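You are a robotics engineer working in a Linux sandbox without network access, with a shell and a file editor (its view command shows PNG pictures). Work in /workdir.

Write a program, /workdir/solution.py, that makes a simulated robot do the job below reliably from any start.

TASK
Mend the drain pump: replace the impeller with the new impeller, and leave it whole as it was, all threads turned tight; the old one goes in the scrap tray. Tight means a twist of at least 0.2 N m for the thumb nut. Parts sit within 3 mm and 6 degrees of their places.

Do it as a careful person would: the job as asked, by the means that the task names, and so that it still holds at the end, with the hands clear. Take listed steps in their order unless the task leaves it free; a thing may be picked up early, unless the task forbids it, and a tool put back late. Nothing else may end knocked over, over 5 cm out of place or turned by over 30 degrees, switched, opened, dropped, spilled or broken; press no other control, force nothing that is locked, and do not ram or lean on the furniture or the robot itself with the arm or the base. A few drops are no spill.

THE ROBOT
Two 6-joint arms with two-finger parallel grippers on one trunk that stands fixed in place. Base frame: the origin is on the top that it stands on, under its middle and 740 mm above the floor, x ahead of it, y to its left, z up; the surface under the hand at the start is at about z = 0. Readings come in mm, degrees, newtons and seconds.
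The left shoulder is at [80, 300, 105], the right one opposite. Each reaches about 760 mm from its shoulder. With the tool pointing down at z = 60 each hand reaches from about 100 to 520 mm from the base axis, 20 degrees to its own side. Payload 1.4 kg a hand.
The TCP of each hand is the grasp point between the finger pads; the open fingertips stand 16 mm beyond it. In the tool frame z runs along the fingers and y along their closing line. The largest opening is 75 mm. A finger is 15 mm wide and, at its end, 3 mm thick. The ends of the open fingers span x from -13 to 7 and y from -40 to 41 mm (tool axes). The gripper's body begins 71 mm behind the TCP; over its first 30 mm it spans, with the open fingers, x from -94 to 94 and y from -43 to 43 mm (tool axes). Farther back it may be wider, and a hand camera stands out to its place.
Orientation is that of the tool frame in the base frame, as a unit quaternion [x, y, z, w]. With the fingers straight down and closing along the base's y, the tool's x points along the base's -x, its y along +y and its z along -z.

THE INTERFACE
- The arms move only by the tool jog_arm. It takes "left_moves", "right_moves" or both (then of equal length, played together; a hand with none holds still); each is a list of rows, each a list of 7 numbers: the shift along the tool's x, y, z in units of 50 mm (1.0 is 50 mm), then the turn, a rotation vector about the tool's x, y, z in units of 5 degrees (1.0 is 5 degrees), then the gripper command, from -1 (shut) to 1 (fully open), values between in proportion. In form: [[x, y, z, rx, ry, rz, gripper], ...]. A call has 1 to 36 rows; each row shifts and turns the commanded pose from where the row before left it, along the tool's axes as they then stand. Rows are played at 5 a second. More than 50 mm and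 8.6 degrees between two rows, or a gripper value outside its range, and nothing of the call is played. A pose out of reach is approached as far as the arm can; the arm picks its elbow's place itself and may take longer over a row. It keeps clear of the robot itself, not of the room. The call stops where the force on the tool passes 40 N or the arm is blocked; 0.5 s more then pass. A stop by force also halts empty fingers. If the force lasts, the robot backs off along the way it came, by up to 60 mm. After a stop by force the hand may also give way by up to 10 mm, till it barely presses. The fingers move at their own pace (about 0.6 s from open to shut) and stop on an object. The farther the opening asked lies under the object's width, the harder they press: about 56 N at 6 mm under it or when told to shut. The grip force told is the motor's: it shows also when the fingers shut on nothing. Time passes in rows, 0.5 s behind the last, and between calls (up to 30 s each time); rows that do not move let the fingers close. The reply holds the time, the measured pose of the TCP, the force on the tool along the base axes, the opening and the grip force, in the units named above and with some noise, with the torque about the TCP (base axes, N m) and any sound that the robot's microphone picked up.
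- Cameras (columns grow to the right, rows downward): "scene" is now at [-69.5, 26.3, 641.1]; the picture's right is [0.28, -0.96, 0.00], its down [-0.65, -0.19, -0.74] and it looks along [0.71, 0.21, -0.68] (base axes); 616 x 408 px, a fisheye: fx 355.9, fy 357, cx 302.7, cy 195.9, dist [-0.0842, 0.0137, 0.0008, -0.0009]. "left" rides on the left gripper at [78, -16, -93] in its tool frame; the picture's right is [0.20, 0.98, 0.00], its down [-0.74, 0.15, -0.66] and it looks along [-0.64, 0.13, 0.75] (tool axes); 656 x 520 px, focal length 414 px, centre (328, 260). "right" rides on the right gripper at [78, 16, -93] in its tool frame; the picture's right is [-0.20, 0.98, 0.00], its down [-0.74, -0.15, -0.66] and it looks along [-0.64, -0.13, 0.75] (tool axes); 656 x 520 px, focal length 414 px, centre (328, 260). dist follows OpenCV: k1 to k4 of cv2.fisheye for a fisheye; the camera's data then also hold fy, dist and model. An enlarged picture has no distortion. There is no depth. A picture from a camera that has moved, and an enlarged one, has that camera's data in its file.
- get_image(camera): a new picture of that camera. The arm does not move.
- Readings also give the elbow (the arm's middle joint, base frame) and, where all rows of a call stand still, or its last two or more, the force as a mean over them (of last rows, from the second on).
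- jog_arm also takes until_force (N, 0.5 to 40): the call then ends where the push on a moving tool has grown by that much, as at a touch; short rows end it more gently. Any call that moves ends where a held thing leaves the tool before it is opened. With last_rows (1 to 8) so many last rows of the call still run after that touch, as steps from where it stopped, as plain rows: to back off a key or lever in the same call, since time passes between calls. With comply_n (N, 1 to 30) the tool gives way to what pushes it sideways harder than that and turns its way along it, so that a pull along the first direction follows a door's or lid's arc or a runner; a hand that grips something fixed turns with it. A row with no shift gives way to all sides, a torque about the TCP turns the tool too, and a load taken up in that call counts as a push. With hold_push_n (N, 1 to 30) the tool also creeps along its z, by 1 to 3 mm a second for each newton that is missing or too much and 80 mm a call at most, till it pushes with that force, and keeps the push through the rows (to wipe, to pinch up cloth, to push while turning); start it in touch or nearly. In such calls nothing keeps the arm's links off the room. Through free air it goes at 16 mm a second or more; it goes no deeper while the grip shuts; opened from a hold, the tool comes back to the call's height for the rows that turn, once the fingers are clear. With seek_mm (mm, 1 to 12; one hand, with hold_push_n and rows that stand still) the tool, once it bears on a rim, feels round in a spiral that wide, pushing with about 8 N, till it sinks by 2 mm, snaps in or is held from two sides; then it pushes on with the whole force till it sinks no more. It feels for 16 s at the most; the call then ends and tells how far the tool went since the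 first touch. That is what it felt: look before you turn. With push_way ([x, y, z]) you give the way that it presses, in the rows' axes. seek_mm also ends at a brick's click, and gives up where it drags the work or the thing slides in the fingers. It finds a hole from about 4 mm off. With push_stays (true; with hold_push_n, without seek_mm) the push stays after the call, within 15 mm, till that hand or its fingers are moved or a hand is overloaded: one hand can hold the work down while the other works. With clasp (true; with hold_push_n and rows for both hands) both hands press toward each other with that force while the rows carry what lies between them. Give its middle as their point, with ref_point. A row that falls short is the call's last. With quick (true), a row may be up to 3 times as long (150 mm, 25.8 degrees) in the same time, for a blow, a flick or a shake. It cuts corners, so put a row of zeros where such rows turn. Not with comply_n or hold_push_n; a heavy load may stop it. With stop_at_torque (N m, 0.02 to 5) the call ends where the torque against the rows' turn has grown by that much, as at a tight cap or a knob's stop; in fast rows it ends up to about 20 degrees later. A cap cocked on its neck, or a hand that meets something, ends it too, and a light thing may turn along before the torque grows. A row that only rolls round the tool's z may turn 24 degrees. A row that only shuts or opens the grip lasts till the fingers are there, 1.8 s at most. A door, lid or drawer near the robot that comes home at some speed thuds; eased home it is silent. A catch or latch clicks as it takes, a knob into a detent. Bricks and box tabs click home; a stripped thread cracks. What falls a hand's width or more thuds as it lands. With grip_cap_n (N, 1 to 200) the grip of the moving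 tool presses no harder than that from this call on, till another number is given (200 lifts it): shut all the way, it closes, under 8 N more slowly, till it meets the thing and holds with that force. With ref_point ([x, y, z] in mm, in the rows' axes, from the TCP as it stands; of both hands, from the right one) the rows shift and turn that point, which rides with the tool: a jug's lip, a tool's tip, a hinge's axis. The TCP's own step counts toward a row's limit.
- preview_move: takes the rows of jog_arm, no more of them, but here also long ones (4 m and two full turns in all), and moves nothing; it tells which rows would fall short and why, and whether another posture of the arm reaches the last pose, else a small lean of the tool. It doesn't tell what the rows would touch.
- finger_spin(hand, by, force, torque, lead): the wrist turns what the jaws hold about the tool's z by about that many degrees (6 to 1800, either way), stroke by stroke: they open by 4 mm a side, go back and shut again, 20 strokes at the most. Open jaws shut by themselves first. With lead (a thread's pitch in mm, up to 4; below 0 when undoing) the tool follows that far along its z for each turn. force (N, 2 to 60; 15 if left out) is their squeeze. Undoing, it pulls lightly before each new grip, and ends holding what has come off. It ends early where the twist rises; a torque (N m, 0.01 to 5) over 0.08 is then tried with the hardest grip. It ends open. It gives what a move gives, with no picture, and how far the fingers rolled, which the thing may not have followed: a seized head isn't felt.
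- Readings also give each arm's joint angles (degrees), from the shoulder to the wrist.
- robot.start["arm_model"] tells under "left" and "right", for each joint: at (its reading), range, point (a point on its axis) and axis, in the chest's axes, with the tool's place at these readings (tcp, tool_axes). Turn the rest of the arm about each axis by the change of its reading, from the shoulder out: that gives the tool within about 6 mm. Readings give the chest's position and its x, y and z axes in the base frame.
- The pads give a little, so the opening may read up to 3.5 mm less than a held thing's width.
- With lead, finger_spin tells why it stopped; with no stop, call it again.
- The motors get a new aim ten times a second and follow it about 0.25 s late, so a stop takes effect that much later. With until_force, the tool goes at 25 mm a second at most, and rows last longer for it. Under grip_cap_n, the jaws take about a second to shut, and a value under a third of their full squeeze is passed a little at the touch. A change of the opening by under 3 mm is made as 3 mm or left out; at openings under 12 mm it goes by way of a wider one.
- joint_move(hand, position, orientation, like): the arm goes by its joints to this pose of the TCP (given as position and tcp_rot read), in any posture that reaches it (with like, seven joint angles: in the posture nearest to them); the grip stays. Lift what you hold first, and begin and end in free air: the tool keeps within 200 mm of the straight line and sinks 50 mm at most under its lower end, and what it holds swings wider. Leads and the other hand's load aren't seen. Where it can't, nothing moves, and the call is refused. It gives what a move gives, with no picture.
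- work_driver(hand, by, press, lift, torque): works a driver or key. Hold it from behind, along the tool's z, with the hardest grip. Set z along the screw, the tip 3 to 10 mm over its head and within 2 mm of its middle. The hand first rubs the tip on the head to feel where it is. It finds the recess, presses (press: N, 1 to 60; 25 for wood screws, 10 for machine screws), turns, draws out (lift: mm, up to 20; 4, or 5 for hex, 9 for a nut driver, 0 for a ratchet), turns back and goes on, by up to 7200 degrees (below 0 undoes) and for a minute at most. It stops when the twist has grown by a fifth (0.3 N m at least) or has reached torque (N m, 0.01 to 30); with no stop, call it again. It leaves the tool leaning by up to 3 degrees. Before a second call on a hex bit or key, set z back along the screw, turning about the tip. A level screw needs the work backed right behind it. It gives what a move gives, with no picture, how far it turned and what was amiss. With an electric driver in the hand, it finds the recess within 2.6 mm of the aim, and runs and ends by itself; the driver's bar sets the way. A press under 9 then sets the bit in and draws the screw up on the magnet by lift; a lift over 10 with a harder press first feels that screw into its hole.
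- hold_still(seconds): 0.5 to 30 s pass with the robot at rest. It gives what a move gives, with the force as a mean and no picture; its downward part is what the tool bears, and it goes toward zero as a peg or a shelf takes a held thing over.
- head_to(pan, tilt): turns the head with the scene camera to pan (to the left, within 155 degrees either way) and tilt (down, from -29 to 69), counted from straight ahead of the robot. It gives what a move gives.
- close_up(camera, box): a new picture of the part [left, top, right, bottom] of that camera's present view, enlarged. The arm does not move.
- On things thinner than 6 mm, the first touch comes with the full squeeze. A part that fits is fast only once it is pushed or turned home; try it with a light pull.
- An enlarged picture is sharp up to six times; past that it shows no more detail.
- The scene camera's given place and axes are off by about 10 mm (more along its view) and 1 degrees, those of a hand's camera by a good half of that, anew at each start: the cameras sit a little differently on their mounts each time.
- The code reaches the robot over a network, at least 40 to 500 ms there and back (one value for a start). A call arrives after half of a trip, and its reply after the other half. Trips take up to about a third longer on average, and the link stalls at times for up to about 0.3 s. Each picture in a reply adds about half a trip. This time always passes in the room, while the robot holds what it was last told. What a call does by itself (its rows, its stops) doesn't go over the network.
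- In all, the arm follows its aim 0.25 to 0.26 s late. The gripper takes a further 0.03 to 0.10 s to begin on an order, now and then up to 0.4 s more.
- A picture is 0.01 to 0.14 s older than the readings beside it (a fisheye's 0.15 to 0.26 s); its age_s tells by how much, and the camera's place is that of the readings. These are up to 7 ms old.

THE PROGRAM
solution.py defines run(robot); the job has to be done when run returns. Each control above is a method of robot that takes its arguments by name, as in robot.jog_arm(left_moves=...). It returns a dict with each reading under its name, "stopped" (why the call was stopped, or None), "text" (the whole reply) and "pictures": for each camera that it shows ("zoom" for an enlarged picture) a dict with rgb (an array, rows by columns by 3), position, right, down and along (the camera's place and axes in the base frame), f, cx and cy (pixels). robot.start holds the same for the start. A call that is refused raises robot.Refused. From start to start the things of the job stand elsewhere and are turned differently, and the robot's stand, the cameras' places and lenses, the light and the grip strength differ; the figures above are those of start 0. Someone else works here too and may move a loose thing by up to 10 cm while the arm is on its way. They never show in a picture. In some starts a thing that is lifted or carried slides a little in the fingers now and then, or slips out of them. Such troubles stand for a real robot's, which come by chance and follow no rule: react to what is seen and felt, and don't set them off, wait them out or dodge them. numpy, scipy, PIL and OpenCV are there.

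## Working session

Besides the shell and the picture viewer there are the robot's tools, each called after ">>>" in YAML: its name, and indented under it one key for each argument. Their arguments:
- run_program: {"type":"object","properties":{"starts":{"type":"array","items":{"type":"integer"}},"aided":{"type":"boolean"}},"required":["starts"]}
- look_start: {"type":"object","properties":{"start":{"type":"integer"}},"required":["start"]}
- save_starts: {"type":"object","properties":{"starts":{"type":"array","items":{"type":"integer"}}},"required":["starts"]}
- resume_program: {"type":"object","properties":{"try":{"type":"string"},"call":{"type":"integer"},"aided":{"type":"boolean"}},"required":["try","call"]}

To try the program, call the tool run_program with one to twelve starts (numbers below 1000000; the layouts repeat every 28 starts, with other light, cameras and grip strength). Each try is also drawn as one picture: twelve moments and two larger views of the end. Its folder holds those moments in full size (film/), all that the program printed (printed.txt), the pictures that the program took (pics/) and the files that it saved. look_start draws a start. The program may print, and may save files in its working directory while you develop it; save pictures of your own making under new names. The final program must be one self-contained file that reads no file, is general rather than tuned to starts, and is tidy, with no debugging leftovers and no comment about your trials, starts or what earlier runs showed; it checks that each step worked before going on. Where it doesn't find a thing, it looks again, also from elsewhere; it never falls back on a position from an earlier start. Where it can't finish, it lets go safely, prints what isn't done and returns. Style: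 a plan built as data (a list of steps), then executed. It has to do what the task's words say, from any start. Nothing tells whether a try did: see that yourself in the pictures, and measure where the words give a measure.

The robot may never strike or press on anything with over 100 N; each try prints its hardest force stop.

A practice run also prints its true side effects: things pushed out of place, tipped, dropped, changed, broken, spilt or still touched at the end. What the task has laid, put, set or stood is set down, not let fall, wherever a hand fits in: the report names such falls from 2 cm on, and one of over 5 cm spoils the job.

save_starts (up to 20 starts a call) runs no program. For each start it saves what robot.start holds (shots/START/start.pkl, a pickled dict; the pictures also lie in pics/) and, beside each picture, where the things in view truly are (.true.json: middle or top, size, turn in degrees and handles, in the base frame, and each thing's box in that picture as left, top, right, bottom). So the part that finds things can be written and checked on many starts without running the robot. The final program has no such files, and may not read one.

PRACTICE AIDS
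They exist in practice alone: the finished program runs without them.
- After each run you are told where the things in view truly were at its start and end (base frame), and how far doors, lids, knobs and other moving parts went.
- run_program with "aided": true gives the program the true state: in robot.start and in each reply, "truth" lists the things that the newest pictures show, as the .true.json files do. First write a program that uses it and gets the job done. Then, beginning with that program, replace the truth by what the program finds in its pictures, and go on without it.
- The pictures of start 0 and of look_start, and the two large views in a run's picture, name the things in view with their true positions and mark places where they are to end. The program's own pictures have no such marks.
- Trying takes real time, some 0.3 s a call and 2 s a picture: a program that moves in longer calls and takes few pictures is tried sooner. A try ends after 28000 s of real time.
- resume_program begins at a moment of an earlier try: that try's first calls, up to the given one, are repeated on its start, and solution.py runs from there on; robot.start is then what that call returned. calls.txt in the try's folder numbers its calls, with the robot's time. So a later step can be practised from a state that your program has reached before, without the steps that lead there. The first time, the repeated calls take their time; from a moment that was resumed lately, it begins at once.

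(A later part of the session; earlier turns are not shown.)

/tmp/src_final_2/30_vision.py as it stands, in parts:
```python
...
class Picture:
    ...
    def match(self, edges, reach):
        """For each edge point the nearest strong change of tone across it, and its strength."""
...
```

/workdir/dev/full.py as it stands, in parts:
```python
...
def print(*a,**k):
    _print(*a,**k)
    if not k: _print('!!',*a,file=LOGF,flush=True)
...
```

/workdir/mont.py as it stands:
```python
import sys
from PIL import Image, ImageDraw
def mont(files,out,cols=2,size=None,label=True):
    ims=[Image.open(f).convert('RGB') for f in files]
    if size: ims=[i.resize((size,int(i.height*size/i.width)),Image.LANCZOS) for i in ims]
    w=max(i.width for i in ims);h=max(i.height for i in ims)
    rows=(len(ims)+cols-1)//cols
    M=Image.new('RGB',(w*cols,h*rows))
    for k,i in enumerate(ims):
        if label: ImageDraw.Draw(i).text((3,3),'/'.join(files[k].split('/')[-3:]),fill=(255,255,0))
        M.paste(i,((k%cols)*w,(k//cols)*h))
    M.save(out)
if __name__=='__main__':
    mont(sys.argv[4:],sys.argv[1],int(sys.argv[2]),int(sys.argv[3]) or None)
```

View /workdir/runs/050_start318/film.png

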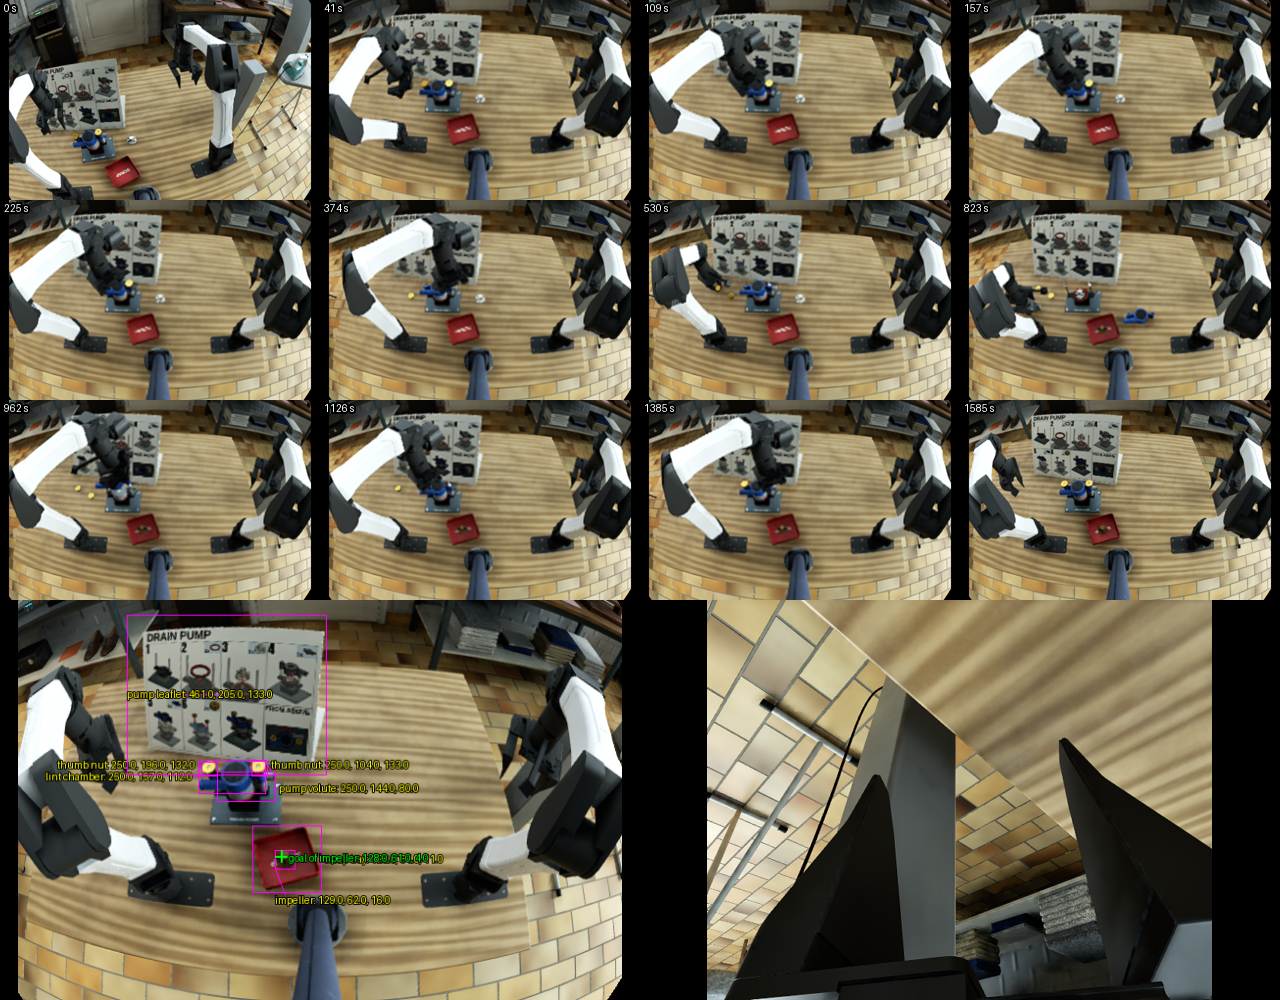

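```bash
cd /workdir; f=runs/039_start112/log.txt; n=$(grep -n "==== STEP 16" $f | cut -d: -f1); tail -n +$((n-22)) $f | grep -v "^   fit\|get_image" | cut -c1-210 | head -120
```

```text
  < seat 0.8 0.47 [([250.0, 96.0, 132.0], -97.0), ([250.0, 4.0, 133.0], -10.0)]
#682 t1275.0 jog_ar l n1 [244.7, -3.4, 151.0] F [-2.5, 2.4, -1.8] [-0.02, -0.02, 0.02] w 42.2 0.0 
#683 t1276.0 jog_ar l n1 [246.0, -4.7, 151.3] F [-1.3, 1.0, 0.1] [-0.1, -0.04, 0.01] w 24.4 50.6 
#684 t1279.3 jog_ar l n9 [249.2, 0.4, 150.1] F [-0.4, 0.1, 0.8] [0.33, 0.23, 0.18] w 24.4 50.0 {'quick': True, 'stop_at_torque': 0.35}
#685 t1282.6 jog_ar l n12 [243.0, -5.3, 151.0] F [0.8, -1.2, 0.1] [-0.01, 0.11, -0.09] w 42.2 0.1 {'quick': True}
  > check_seat left  second thumb nut 
  < seat 0.8 0.28 [([250.0, 96.0, 132.0], -97.0), ([250.0, 4.0, 133.0], 170.0)]
#687 t1290.5 jog_ar l n1 [244.4, -5.5, 150.6] F [-2.3, 3.6, -0.2] [-0.35, -0.16, 0.0] w 24.4 50.9 
#688 t1295.4 jog_ar l n9 [249.2, 1.7, 150.1] F [1.1, -1.0, 1.3] [0.16, 0.2, -0.09] w 24.4 50.5 {'quick': True, 'stop_at_torque': 0.35} stopped in row 9 (left hand): the torque grew by the amount asked; the comm
#689 t1296.3 joint_ l n0 [249.4, 1.7, 150.0] F [-0.7, -0.5, 0.5] [0.12, 0.08, 0.03] w 24.4 50.6 {'like': [58.8, 15.9, 0.0, 79.6, 77.6, 79.0, -65.1]}
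  > withdraw left
#690 t1297.1 jog_ar l n1 [249.4, 1.7, 150.0] F [1.2, -0.9, -0.6] [0.09, 0.06, 0.04] w 24.4 50.6 
#691 t1298.2 jog_ar l n1 [249.5, 1.8, 150.0] F [0.2, -0.7, -0.3] [-0.01, 0.0, 0.0] w 41.4 0.0 
#692 t1299.5 jog_ar l n3 [249.7, 1.7, 171.2] F [-4.3, 6.2, -5.2] [-0.07, -0.05, 0.04] w 41.4 0.1 
   BELIEF [('pump', [252.4, 54.5, 0.0], -89), ('scrap tra', [277.5, -247.8, 0.0], -50), ('leaflet', [439.1, 20.2, 0.0], -93), ('new impel', [252.4, 54.5, 64.0], -89), ('old impel', [277.0, -248.8, 4.0], -111), 
   offsets [array([-1.58,  1.25, -1.66,  2.73,  0.15, -2.19]), array([ 0.29,  0.3 , -0.75, -0.44,  0.38, -2.31])]
   TRUTH [('seal ring', [250.0, 50.0, 63.0], -90.0, 0), ('pump volute', [250.0, 44.0, 80.0], -90.0, 0), ('lint chamber', [249.0, 57.0, 112.0], -90.0, 0), ('new impeller', [250.0, 50.0, 76.0], 0.0, 0), ('thumb n
==== STEP 16 tighten second thumb nut at call 692 t1299.5 wall 2800
  > choose_strokes second thumb nut
  < choose_strokes ['left', 5, np.float64(-72.17274751192161), np.float64(137.8272524880784), np.float64(32.827252488078386)]
  > come_down left second thumb nut 
#693 t1303.4 jog_ar l n14 [242.1, 2.7, 172.1] F [-2.8, 3.0, -0.5] [-0.02, 0.01, -0.08] w 41.4 0.1 
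#694 t1304.2 joint_ l n0 [241.4, 2.2, 172.5] F [-0.6, 0.4, -0.6] [-0.02, -0.05, -0.02] w 41.4 0.0 {'like': [58.1, 22.2, 0.0, 66.3, 84.6, 89.8, 2.4]}
  > check_seat left  second thumb nut 
  < seat 0.83 0.0 [([250.0, 96.0, 132.0], -97.0), ([250.0, 4.0, 133.0], 11.0)]
#696 t1311.0 jog_ar l n4 [242.3, 0.7, 146.1] F [2.7, -5.3, 2.4] [0.11, 0.05, -0.03] w 41.4 0.1 
  > check_seat left  second thumb nut 
  < seat 0.75 0.0 [([250.0, 96.0, 132.0], -97.0), ([250.0, 4.0, 133.0], 11.0)]
#698 t1313.0 jog_ar l n1 [242.8, 1.2, 146.0] F [-0.1, -0.7, -0.2] [0.07, 0.02, -0.02] w 41.4 0.0 
#699 t1313.9 jog_ar l n1 [243.8, 2.0, 145.9] F [0.3, -1.3, -0.1] [0.05, 0.0, 0.04] w 41.4 0.1 
#700 t1314.7 jog_ar l n1 [243.9, 0.5, 146.5] F [0.8, -0.9, -0.6] [0.05, 0.04, 0.03] w 41.4 0.0 
#701 t1316.4 jog_ar l n5 [245.6, -7.5, 148.0] F [2.6, -3.4, 2.2] [-0.07, -0.05, -0.12] w 41.4 0.1 {'quick': True}
#702 t1317.2 jog_ar l n1 [246.7, -6.7, 149.8] F [-5.3, 6.2, -4.6] [0.03, 0.07, 0.04] w 41.4 0.0 {'quick': True}
#703 t1318.1 jog_ar l n1 [245.3, -5.7, 148.5] F [-4.1, 5.9, -3.5] [0.03, -0.04, 0.05] w 41.4 0.0 {'quick': True}
#704 t1318.9 jog_ar l n1 [245.0, -6.2, 148.5] F [1.4, -1.6, 1.8] [0.1, 0.13, 0.0] w 41.4 0.0 {'quick': True}
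#705 t1319.8 jog_ar l n1 [243.5, -3.7, 148.8] F [-3.4, 5.1, -2.2] [0.07, 0.03, 0.06] w 41.4 0.1 {'quick': True}
#706 t1320.6 jog_ar l n1 [244.6, -5.9, 148.9] F [1.6, -0.5, 0.3] [0.08, 0.05, 0.07] w 41.4 0.0 {'quick': True}
#707 t1322.4 jog_ar l n5 [244.1, -6.4, 147.7] F [5.3, -6.7, 2.7] [0.06, -0.02, -0.12] w 41.4 0.0 {'quick': True}
  > check_seat left  second thumb nut 
  < seat 0.71 0.22 [([250.0, 96.0, 132.0], -97.0), ([250.0, 4.0, 133.0], 11.0)]
#709 t1325.0 jog_ar l n1 [244.4, -7.4, 147.6] F [-0.4, -2.2, -0.4] [-0.16, -0.09, 0.0] w 24.8 52.7 
#710 t1325.9 jog_ar l n1 [244.9, -6.9, 147.1] F [-6.4, 5.8, -1.9] [-0.08, -0.1, 0.42] w 24.8 53.0 {'quick': True}
#711 t1326.8 jog_ar l n1 [245.0, -6.1, 147.2] F [-4.2, 3.5, -0.4] [-0.01, -0.08, 0.37] w 24.8 53.5 {'quick': True}
#712 t1327.6 jog_ar l n1 [244.3, -5.5, 146.9] F [-4.4, 2.1, -0.7] [0.3, 0.09, 0.42] w 24.8 52.8 {'quick': True}
#713 t1328.5 jog_ar l n1 [242.6, -5.9, 146.8] F [-3.0, 3.3, 0.1] [0.43, 0.13, 0.42] w 24.8 52.5 {'quick': True}
#714 t1329.3 jog_ar l n1 [243.1, -5.4, 146.8] F [-2.8, 3.6, 0.7] [0.29, 0.13, 0.47] w 25.0 53.3 {'quick': True}
  > withdraw left
#715 t1330.2 jog_ar l n1 [243.6, -5.0, 147.1] F [0.8, -1.0, -0.6] [0.26, 0.09, 0.04] w 25.0 53.8 
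#716 t1331.2 jog_ar l n1 [243.5, -5.1, 147.1] F [-0.4, 0.8, -0.2] [-0.01, 0.0, -0.03] w 42.0 0.1 
#717 t1332.4 jog_ar l n3 [244.0, -4.6, 171.2] F [-2.1, 4.5, -3.0] [-0.05, -0.05, 0.02] w 42.0 0.0 
   BELIEF [('pump', [252.4, 54.5, 0.0], -89), ('scrap tra', [277.5, -247.8, 0.0], -50), ('leaflet', [439.1, 20.2, 0.0], -93), ('new impel', [252.4, 54.5, 64.0], -89), ('old impel', [277.0, -248.8, 4.0], -111), 
   offsets [array([-1.22,  0.92, -1.23,  2.44,  0.56, -1.99]), array([ 0.29,  0.3 , -0.75, -0.44,  0.38, -2.31])]
   TRUTH [('seal ring', [250.0, 50.0, 62.0], -90.0, 0), ('pump volute', [250.0, 44.0, 80.0], -90.0, 0), ('lint chamber', [249.0, 57.0, 112.0], -90.0, 0), ('new impeller', [250.0, 50.0, 76.0], 0.0, 0), ('thumb n
==== STEP 17 tighten first thumb nut at call 717 t1332.4 wall 2847
  > choose_strokes first thumb nut
  < choose_strokes ['left', 10, np.float64(-61.79228891633729), np.float64(148.2077110836627), np.float64(43.20771108366271)]
  > come_down left first thumb nut 
#718 t1335.3 jog_ar l n9 [226.9, 53.4, 195.6] F [2.0, -6.1, 3.2] [0.06, 0.01, 0.09] w 42.0 0.0 
  > gauge left 
#720 t1338.1 jog_ar l n5 [244.9, 93.7, 171.9] F [3.0, -3.9, 2.4] [0.08, 0.09, 0.04] w 42.0 0.0 
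#721 t1339.0 joint_ l n0 [244.9, 93.8, 171.7] F [-0.6, -0.8, -0.5] [0.01, -0.01, 0.0] w 42.0 0.1 {'like': [47.7, -0.1, 0.0, 93.1, 74.4, 89.8, 2.0]}
  > check_seat left  first thumb nut 
  < seat 0.88 0.64 [([250.0, 96.0, 132.0], -97.0), ([250.0, 4.0, 132.0], -15.0)]
#723 t1341.7 jog_ar l n4 [244.1, 94.0, 145.3] F [3.1, -4.0, 2.9] [0.09, 0.04, 0.0] w 42.0 0.1 
  > check_seat left  first thumb nut 
  < seat 0.84 0.69 [([250.0, 96.0, 132.0], -97.0), ([250.0, 4.0, 132.0], -15.0)]
#725 t1343.7 jog_ar l n1 [244.4, 93.8, 146.4] F [-0.1, -0.9, -1.3] [0.0, 0.04, -0.01] w 42.0 0.0 
#726 t1345.4 jog_ar l n5 [246.1, 84.0, 147.2] F [-3.3, 2.3, -4.4] [-0.06, -0.1, -0.09] w 42.0 0.0 {'quick': True}
#727 t1346.2 jog_ar l n1 [247.2, 85.2, 148.1] F [-1.3, -1.8, -0.2] [0.13, 0.1, 0.06] w 42.0 0.0 {'quick': True}
#728 t1347.3 jog_ar l n1 [246.7, 84.6, 148.2] F [-2.2, 0.4, -1.2] [0.05, -0.08, 0.08] w 42.0 0.0 {'quick': True}
#729 t1348.1 jog_ar l n1 [245.0, 86.7, 148.3] F [0.4, -1.8, 0.7] [0.09, -0.01, 0.07] w 42.0 0.1 {'quick': True}
#730 t1349.0 jog_ar l n1 [244.7, 85.1, 148.3] F [2.4, -2.0, 1.7] [0.11, 0.06, 0.04] w 42.0 0.1 {'quick': True}
#731 t1349.8 jog_ar l n1 [244.9, 86.1, 148.4] F [0.5, -1.1, 1.0] [0.12, 0.01, 0.12] w 42.0 0.1 {'quick': True}
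#732 t1351.5 jog_ar l n5 [246.7, 83.5, 146.9] F [-2.5, 3.7, -4.0] [-0.04, -0.06, -0.07] w 42.0 0.0 {'quick': True}
  > check_seat left  first thumb nut 
  < seat 0.76 0.0 [([250.0, 96.0, 132.0], -97.0), ([250.0, 4.0, 132.0], -15.0)]
#734 t1353.3 jog_ar l n1 [246.9, 84.8, 147.3] F [0.3, -2.0, 1.1] [-0.01, -0.06, 0.09] w 42.0 0.0 
#735 t1354.4 jog_ar l n1 [246.0, 84.6, 147.1] F [0.9, -1.5, 1.4] [0.27, 0.25, 0.04] w 25.0 50.3 
#736 t1355.2 jog_ar l n1 [246.1, 84.8, 147.2] F [1.8, -1.7, 0.3] [0.25, 0.43, 0.43] w 25.0 51.2 {'quick': True}
#737 t1356.1 jog_ar l n1 [245.6, 85.3, 147.3] F [2.1, -4.1, 1.8] [0.04, 0.18, 0.3] w 24.6 48.8 {'quick': True}
#738 t1356.9 jog_ar l n1 [245.9, 86.3, 147.4] F [1.9, -4.2, 4.7] [0.11, 0.04, 0.46] w 24.4 47.6 {'quick': True}
#739 t1357.8 jog_ar l n1 [244.7, 86.1, 147.2] F [1.9, -2.0, 2.3] [-0.03, 0.06, 0.63] w 24.6 48.8 {'quick': True}
  > withdraw left
#740 t1358.6 jog_ar l n1 [245.4, 86.9, 147.0] F [0.9, 0.6, 0.5] [-0.22, -0.13, 0.02] w 24.6 48.9 
#741 t1359.7 jog_ar l n1 [245.1, 86.5, 147.1] F [0.7, 0.6, -0.4] [0.01, 0.0, -0.01] w 41.6 0.0 
#742 t1360.9 jog_ar l n3 [245.6, 86.6, 170.5] F [-3.2, 2.8, -3.7] [-0.06, -0.11, -0.01] w 41.6 0.0 
   BELIEF [('pump', [252.4, 54.5, 0.0], -89), ('scrap tra', [277.5, -247.8, 0.0], -50), ('leaflet', [439.1, 20.2, 0.0], -93), ('new impel', [252.4, 54.5, 64.0], -89), ('old impel', [277.0, -248.8, 4.0], -111), 
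   offsets [array([-1.71,  1.04, -1.2 ,  2.1 ,  0.38, -1.71]), array([ 0.29,  0.3 , -0.75, -0.44,  0.38, -2.31])]
   TRUTH [('seal ring', [250.0, 50.0, 62.0], -90.0, 0), ('pump volute', [250.0, 44.0, 80.0], -90.0, 0), ('lint chamber', [249.0, 57.0, 112.0], -90.0, 0), ('new impeller', [250.0, 50.0, 76.0], 0.0, 0), ('thumb n
==== STEP 18 clear hands at call 742 t1360.9 wall 2889
#743 t1365.4 jog_ar l n18 [225.1, 394.2, 150.3] F [4.1, 0.2, 3.9] [0.03, 0.11, 0.09] w 41.6 0.0 
   BELIEF [('pump', [252.4, 54.5, 0.0], -89), ('scrap tra', [277.5, -247.8, 0.0], -50), ('leaflet', [439.1, 20.2, 0.0], -93), ('new impel', [252.4, 54.5, 64.0], -89), ('old impel', [277.0, -248.8, 4.0], -111), 
   offsets [array([-1.53,  1.04, -1.2 ,  2.16,  0.51, -1.71]), array([ 0.29,  0.3 , -0.75, -0.44,  0.38, -2.31])]
   TRUTH [('seal ring', [250.0, 50.0, 62.0], -90.0, 0), ('pump volute', [250.0, 44.0, 80.0], -90.0, 0), ('lint chamber', [249.0, 57.0, 112.0], -90.0, 0), ('new impeller', [250.0, 50.0, 76.0], 0.0, 0), ('thumb n
!! The pump has its new impeller and is closed tight; the old one is in the scrap tray.
```

```bash
cd /workdir; for f in runs/03[789]_start*/log.txt; do python - "$f" <<'E'
import sys,re,ast
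L=open(sys.argv[1]).read().split('\n')
out=[];step=None
for l in L:
    m=re.match(r'==== STEP (\d+)',l)
    if m: step=int(m.group(1))
    if l.startswith('   TRUTH') and step in (14,15,16,17,18):
        t=ast.literal_eval(l[9:]); n=sorted([(x[1][1],x[1][2],x[2]) for x in t if 'nut' in x[0] and x[1][2]>100],reverse=True)
        out.append(f"{step}:"+','.join(f'{z:.0f}/{y:.0f}' for _,z,y in n))
print(sys.argv[1][5:-8],*out)
E
done
```

```text
037_start39 14:132/-26 15:132/-25,132/-40 16:132/-25,132/-46 17:132/-26,132/-46 18:132/-26,132/-46
037_start40 14:132/-136 15:132/-136,133/65 16:132/-136,133/10 17:132/-137,133/10 18:132/-137,133/10
037_start41 14:132/-129 15:132/-129,133/-12 16:132/-129,132/-33 17:132/-129,132/-33 18:132/-129,132/-33
037_start43 14:132/-114 15:132/-114,132/-160 16:132/-114,132/-168 17:132/-114,132/-168 18:132/-114,132/-168
037_start65 14:132/53 15:133/-131,132/53 16:132/-163,132/53 17:132/-163,132/53 18:132/-163,132/53
037_start72 14:132/-128 15:132/-127,132/86 16:132/-127,132/68 17:132/-127,132/68 18:132/-127,132/68
037_start73 14:132/-120 15:132/-120,132/-56 16:132/-120,132/-60 17:132/-120,132/-60 18:132/-120,132/-60
037_start86 14:132/153 15:132/153,133/44 16:132/153,133/0 17:132/153,133/0 18:132/153,133/0
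037_start88 14:132/-88 15:132/-87,133/40 16:132/-87,132/8 17:132/-88,132/8 18:132/-88,132/8
037_start91 14:132/39 15:132/39,132/-66 16:132/39,132/-74 17:132/38,132/-74 18:132/38,132/-74
037_start94 14:132/-99 15:132/-99,132/46 16:132/-99,132/29 17:132/-100,132/29 18:132/-100,132/29
037_start98 14:132/-135 15:132/-135,133/-8 16:132/-134,132/-35 17:132/-135,132/-35 18:132/-135,132/-35
038_start100 14:132/-146 15:132/-144,133/108 16:132/-144,132/78 17:132/-144,132/78 18:132/-144,132/78
038_start101 14:132/-108 15:132/-108,132/-110 16:132/-108,132/-119 17:132/-108,132/-119 18:132/-108,132/-119
038_start116 14:132/-108 15:132/-108,133/-123 16:132/-108,133/-157 17:132/-108,133/-157 18:132/-108,133/-157
038_start56 14:132/-134 15:132/-134,133/-14 16:132/-134,132/-38 17:132/-134,132/-38 18:132/-134,132/-38
038_start57 14:132/-66 15:132/-66,132/-68 16:132/-66,132/-82 17:132/-66,132/-81 18:132/-66,132/-81
038_start59 14:132/-122 15:132/-122,133/45 16:132/-122,133/8 17:132/-122,133/8 18:132/-122,133/8
038_start61 14:132/-81 15:132/-81,132/-29 16:132/-81,132/-39 17:132/-81,132/-39 18:132/-81,132/-39
038_start62 14:132/-93 15:132/-93,132/31 16:132/-93,132/16 17:132/-93,132/16 18:132/-93,132/16
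038_start64 14:132/-127 15:132/-127,132/-29 16:132/-127,132/-44 17:132/-128,132/-44 18:132/-128,132/-44
038_start67 18:132/-90,132/-90
038_start69 14:132/-84 15:132/-84,132/-48 16:132/-84,132/-61 17:132/-84,132/-61 18:132/-84,132/-61
038_start93 14:132/66 15:132/-167,132/66 16:132/175,132/66 17:132/175,132/66 18:132/175,132/66
039_start112 14:132/-97 15:132/-97,133/11 16:132/-97,132/-15 17:132/-97,132/-15 18:132/-97,132/-15
039_start114 14:132/-117 15:132/-117,132/-73 16:132/-117,132/-73 17:132/-118,132/-73 18:132/-118,132/-73
039_start115 14:132/-96 15:132/-96,133/32 16:132/-96,132/1 17:132/-96,132/1 18:132/-96,132/1
039_start117 14:132/-94 15:132/-94,132/-23 16:132/-94,132/-35 17:132/-94,132/-35 18:132/-94,132/-35
039_start119 14:132/-124 15:132/-124,133/30 16:132/-124,133/3 17:132/-124,133/3 18:132/-124,133/3
039_start120 14:132/-130 15:132/-130,132/-21 16:132/-130,132/-33 17:132/-130,132/-33 18:132/-130,132/-33
039_start121 14:132/36 15:133/-137,132/36 16:132/162,132/36 17:132/162,132/36 18:132/162,132/36
039_start122 14:132/-118 15:132/-118,133/-70 16:132/-118,133/-97 17:132/-118,133/-97 18:132/-118,133/-97
039_start124 14:132/-137 15:132/-137,133/-22 16:132/-137,133/-41 17:132/-137,133/-41 18:132/-137,133/-41
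039_start126 14:132/-129 15:132/-129,133/40 16:132/-129,133/21 17:132/-129,133/21 18:132/-129,133/21
039_start127 14:132/-113 15:132/-113,132/-36 16:132/-113,132/-47 17:132/-114,132/-47 18:132/-114,132/-47
039_start67 14:132/-128 15:132/-128,132/-11 16:132/-128,132/-25 17:132/-128,132/-25 18:132/-128,132/-25
```

```bash
cd /workdir; python mont.py /tmp/ends.png 4 450 $(for d in runs/050_start*; do ls $d/film/*.png | tail -1; done); grep -nE "open\(|pickle|truth|imwrite|log\(|print\(|TODO|start [0-9]|runs/" solution.py; wc -l solution.py; for d in runs/050_start*; do cmp -s $d/solution.py solution.py || echo differs $d; done
```

```text
772:    return np.log(np.add(rgb, 12.)) @ [[1 / 3, 1, 0], [1 / 3, -1, -1], [1 / 3, 0, 1]]
788:def without_print(rgb):
1735:            print(f'{in_words(step)}: {trouble}')
1748:        print('Not done:', '; '.join(map(in_words, undone)))
1750:        print('The pump has its new impeller and is closed tight; the old one is in the scrap tray.')
1750 solution.py
```

View /tmp/ends.png

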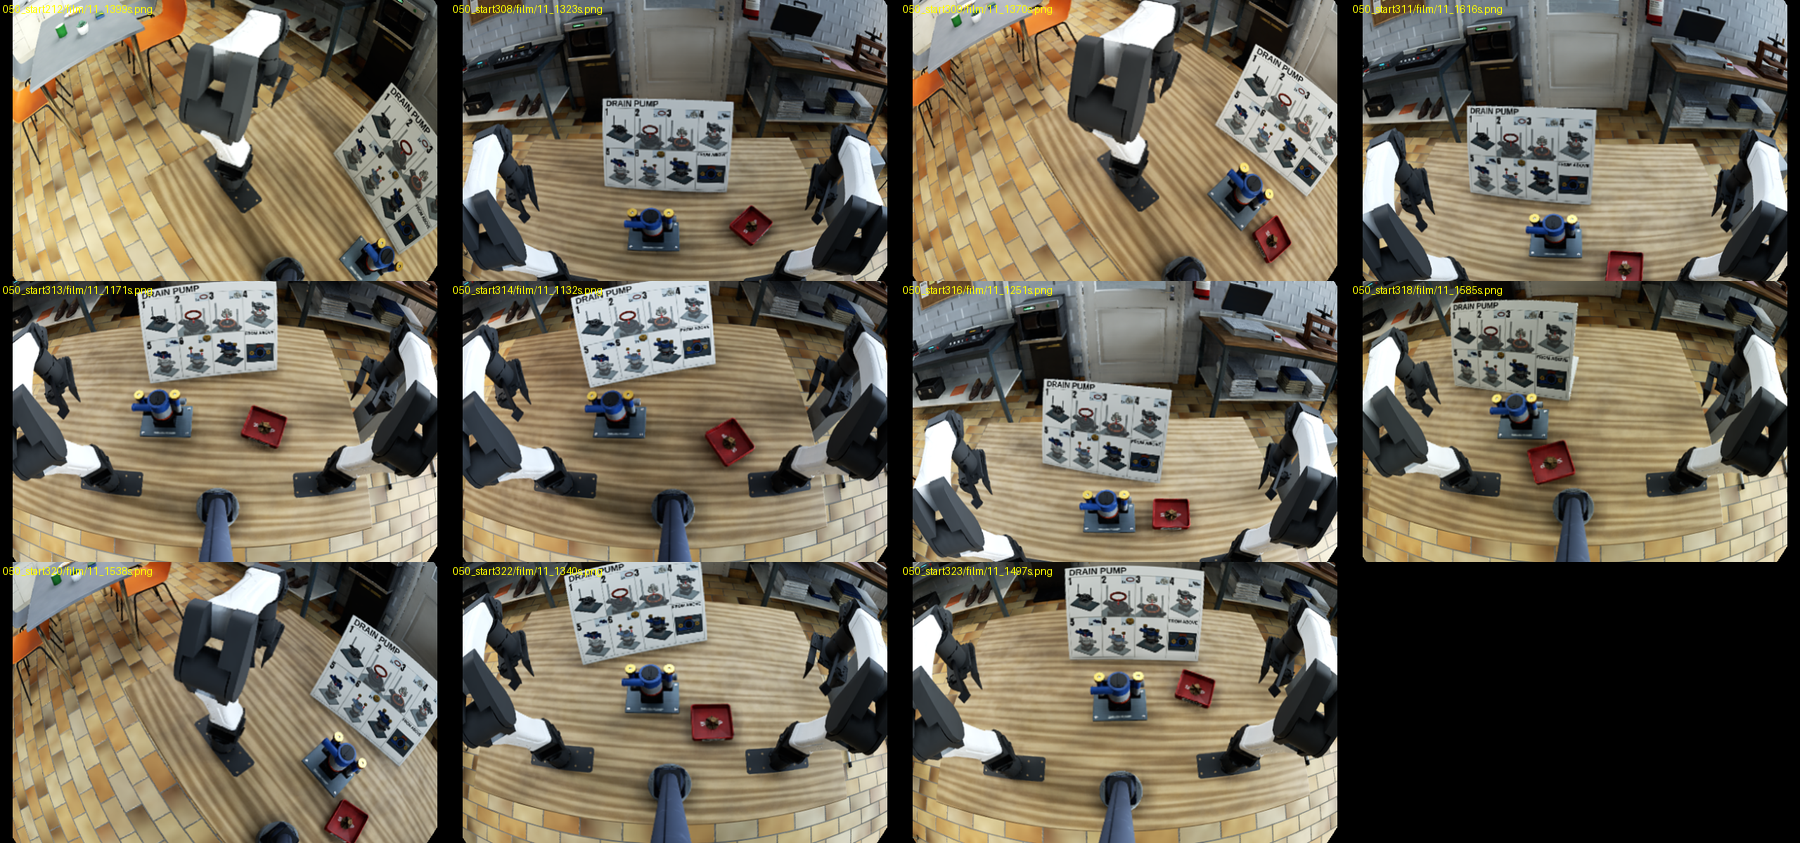

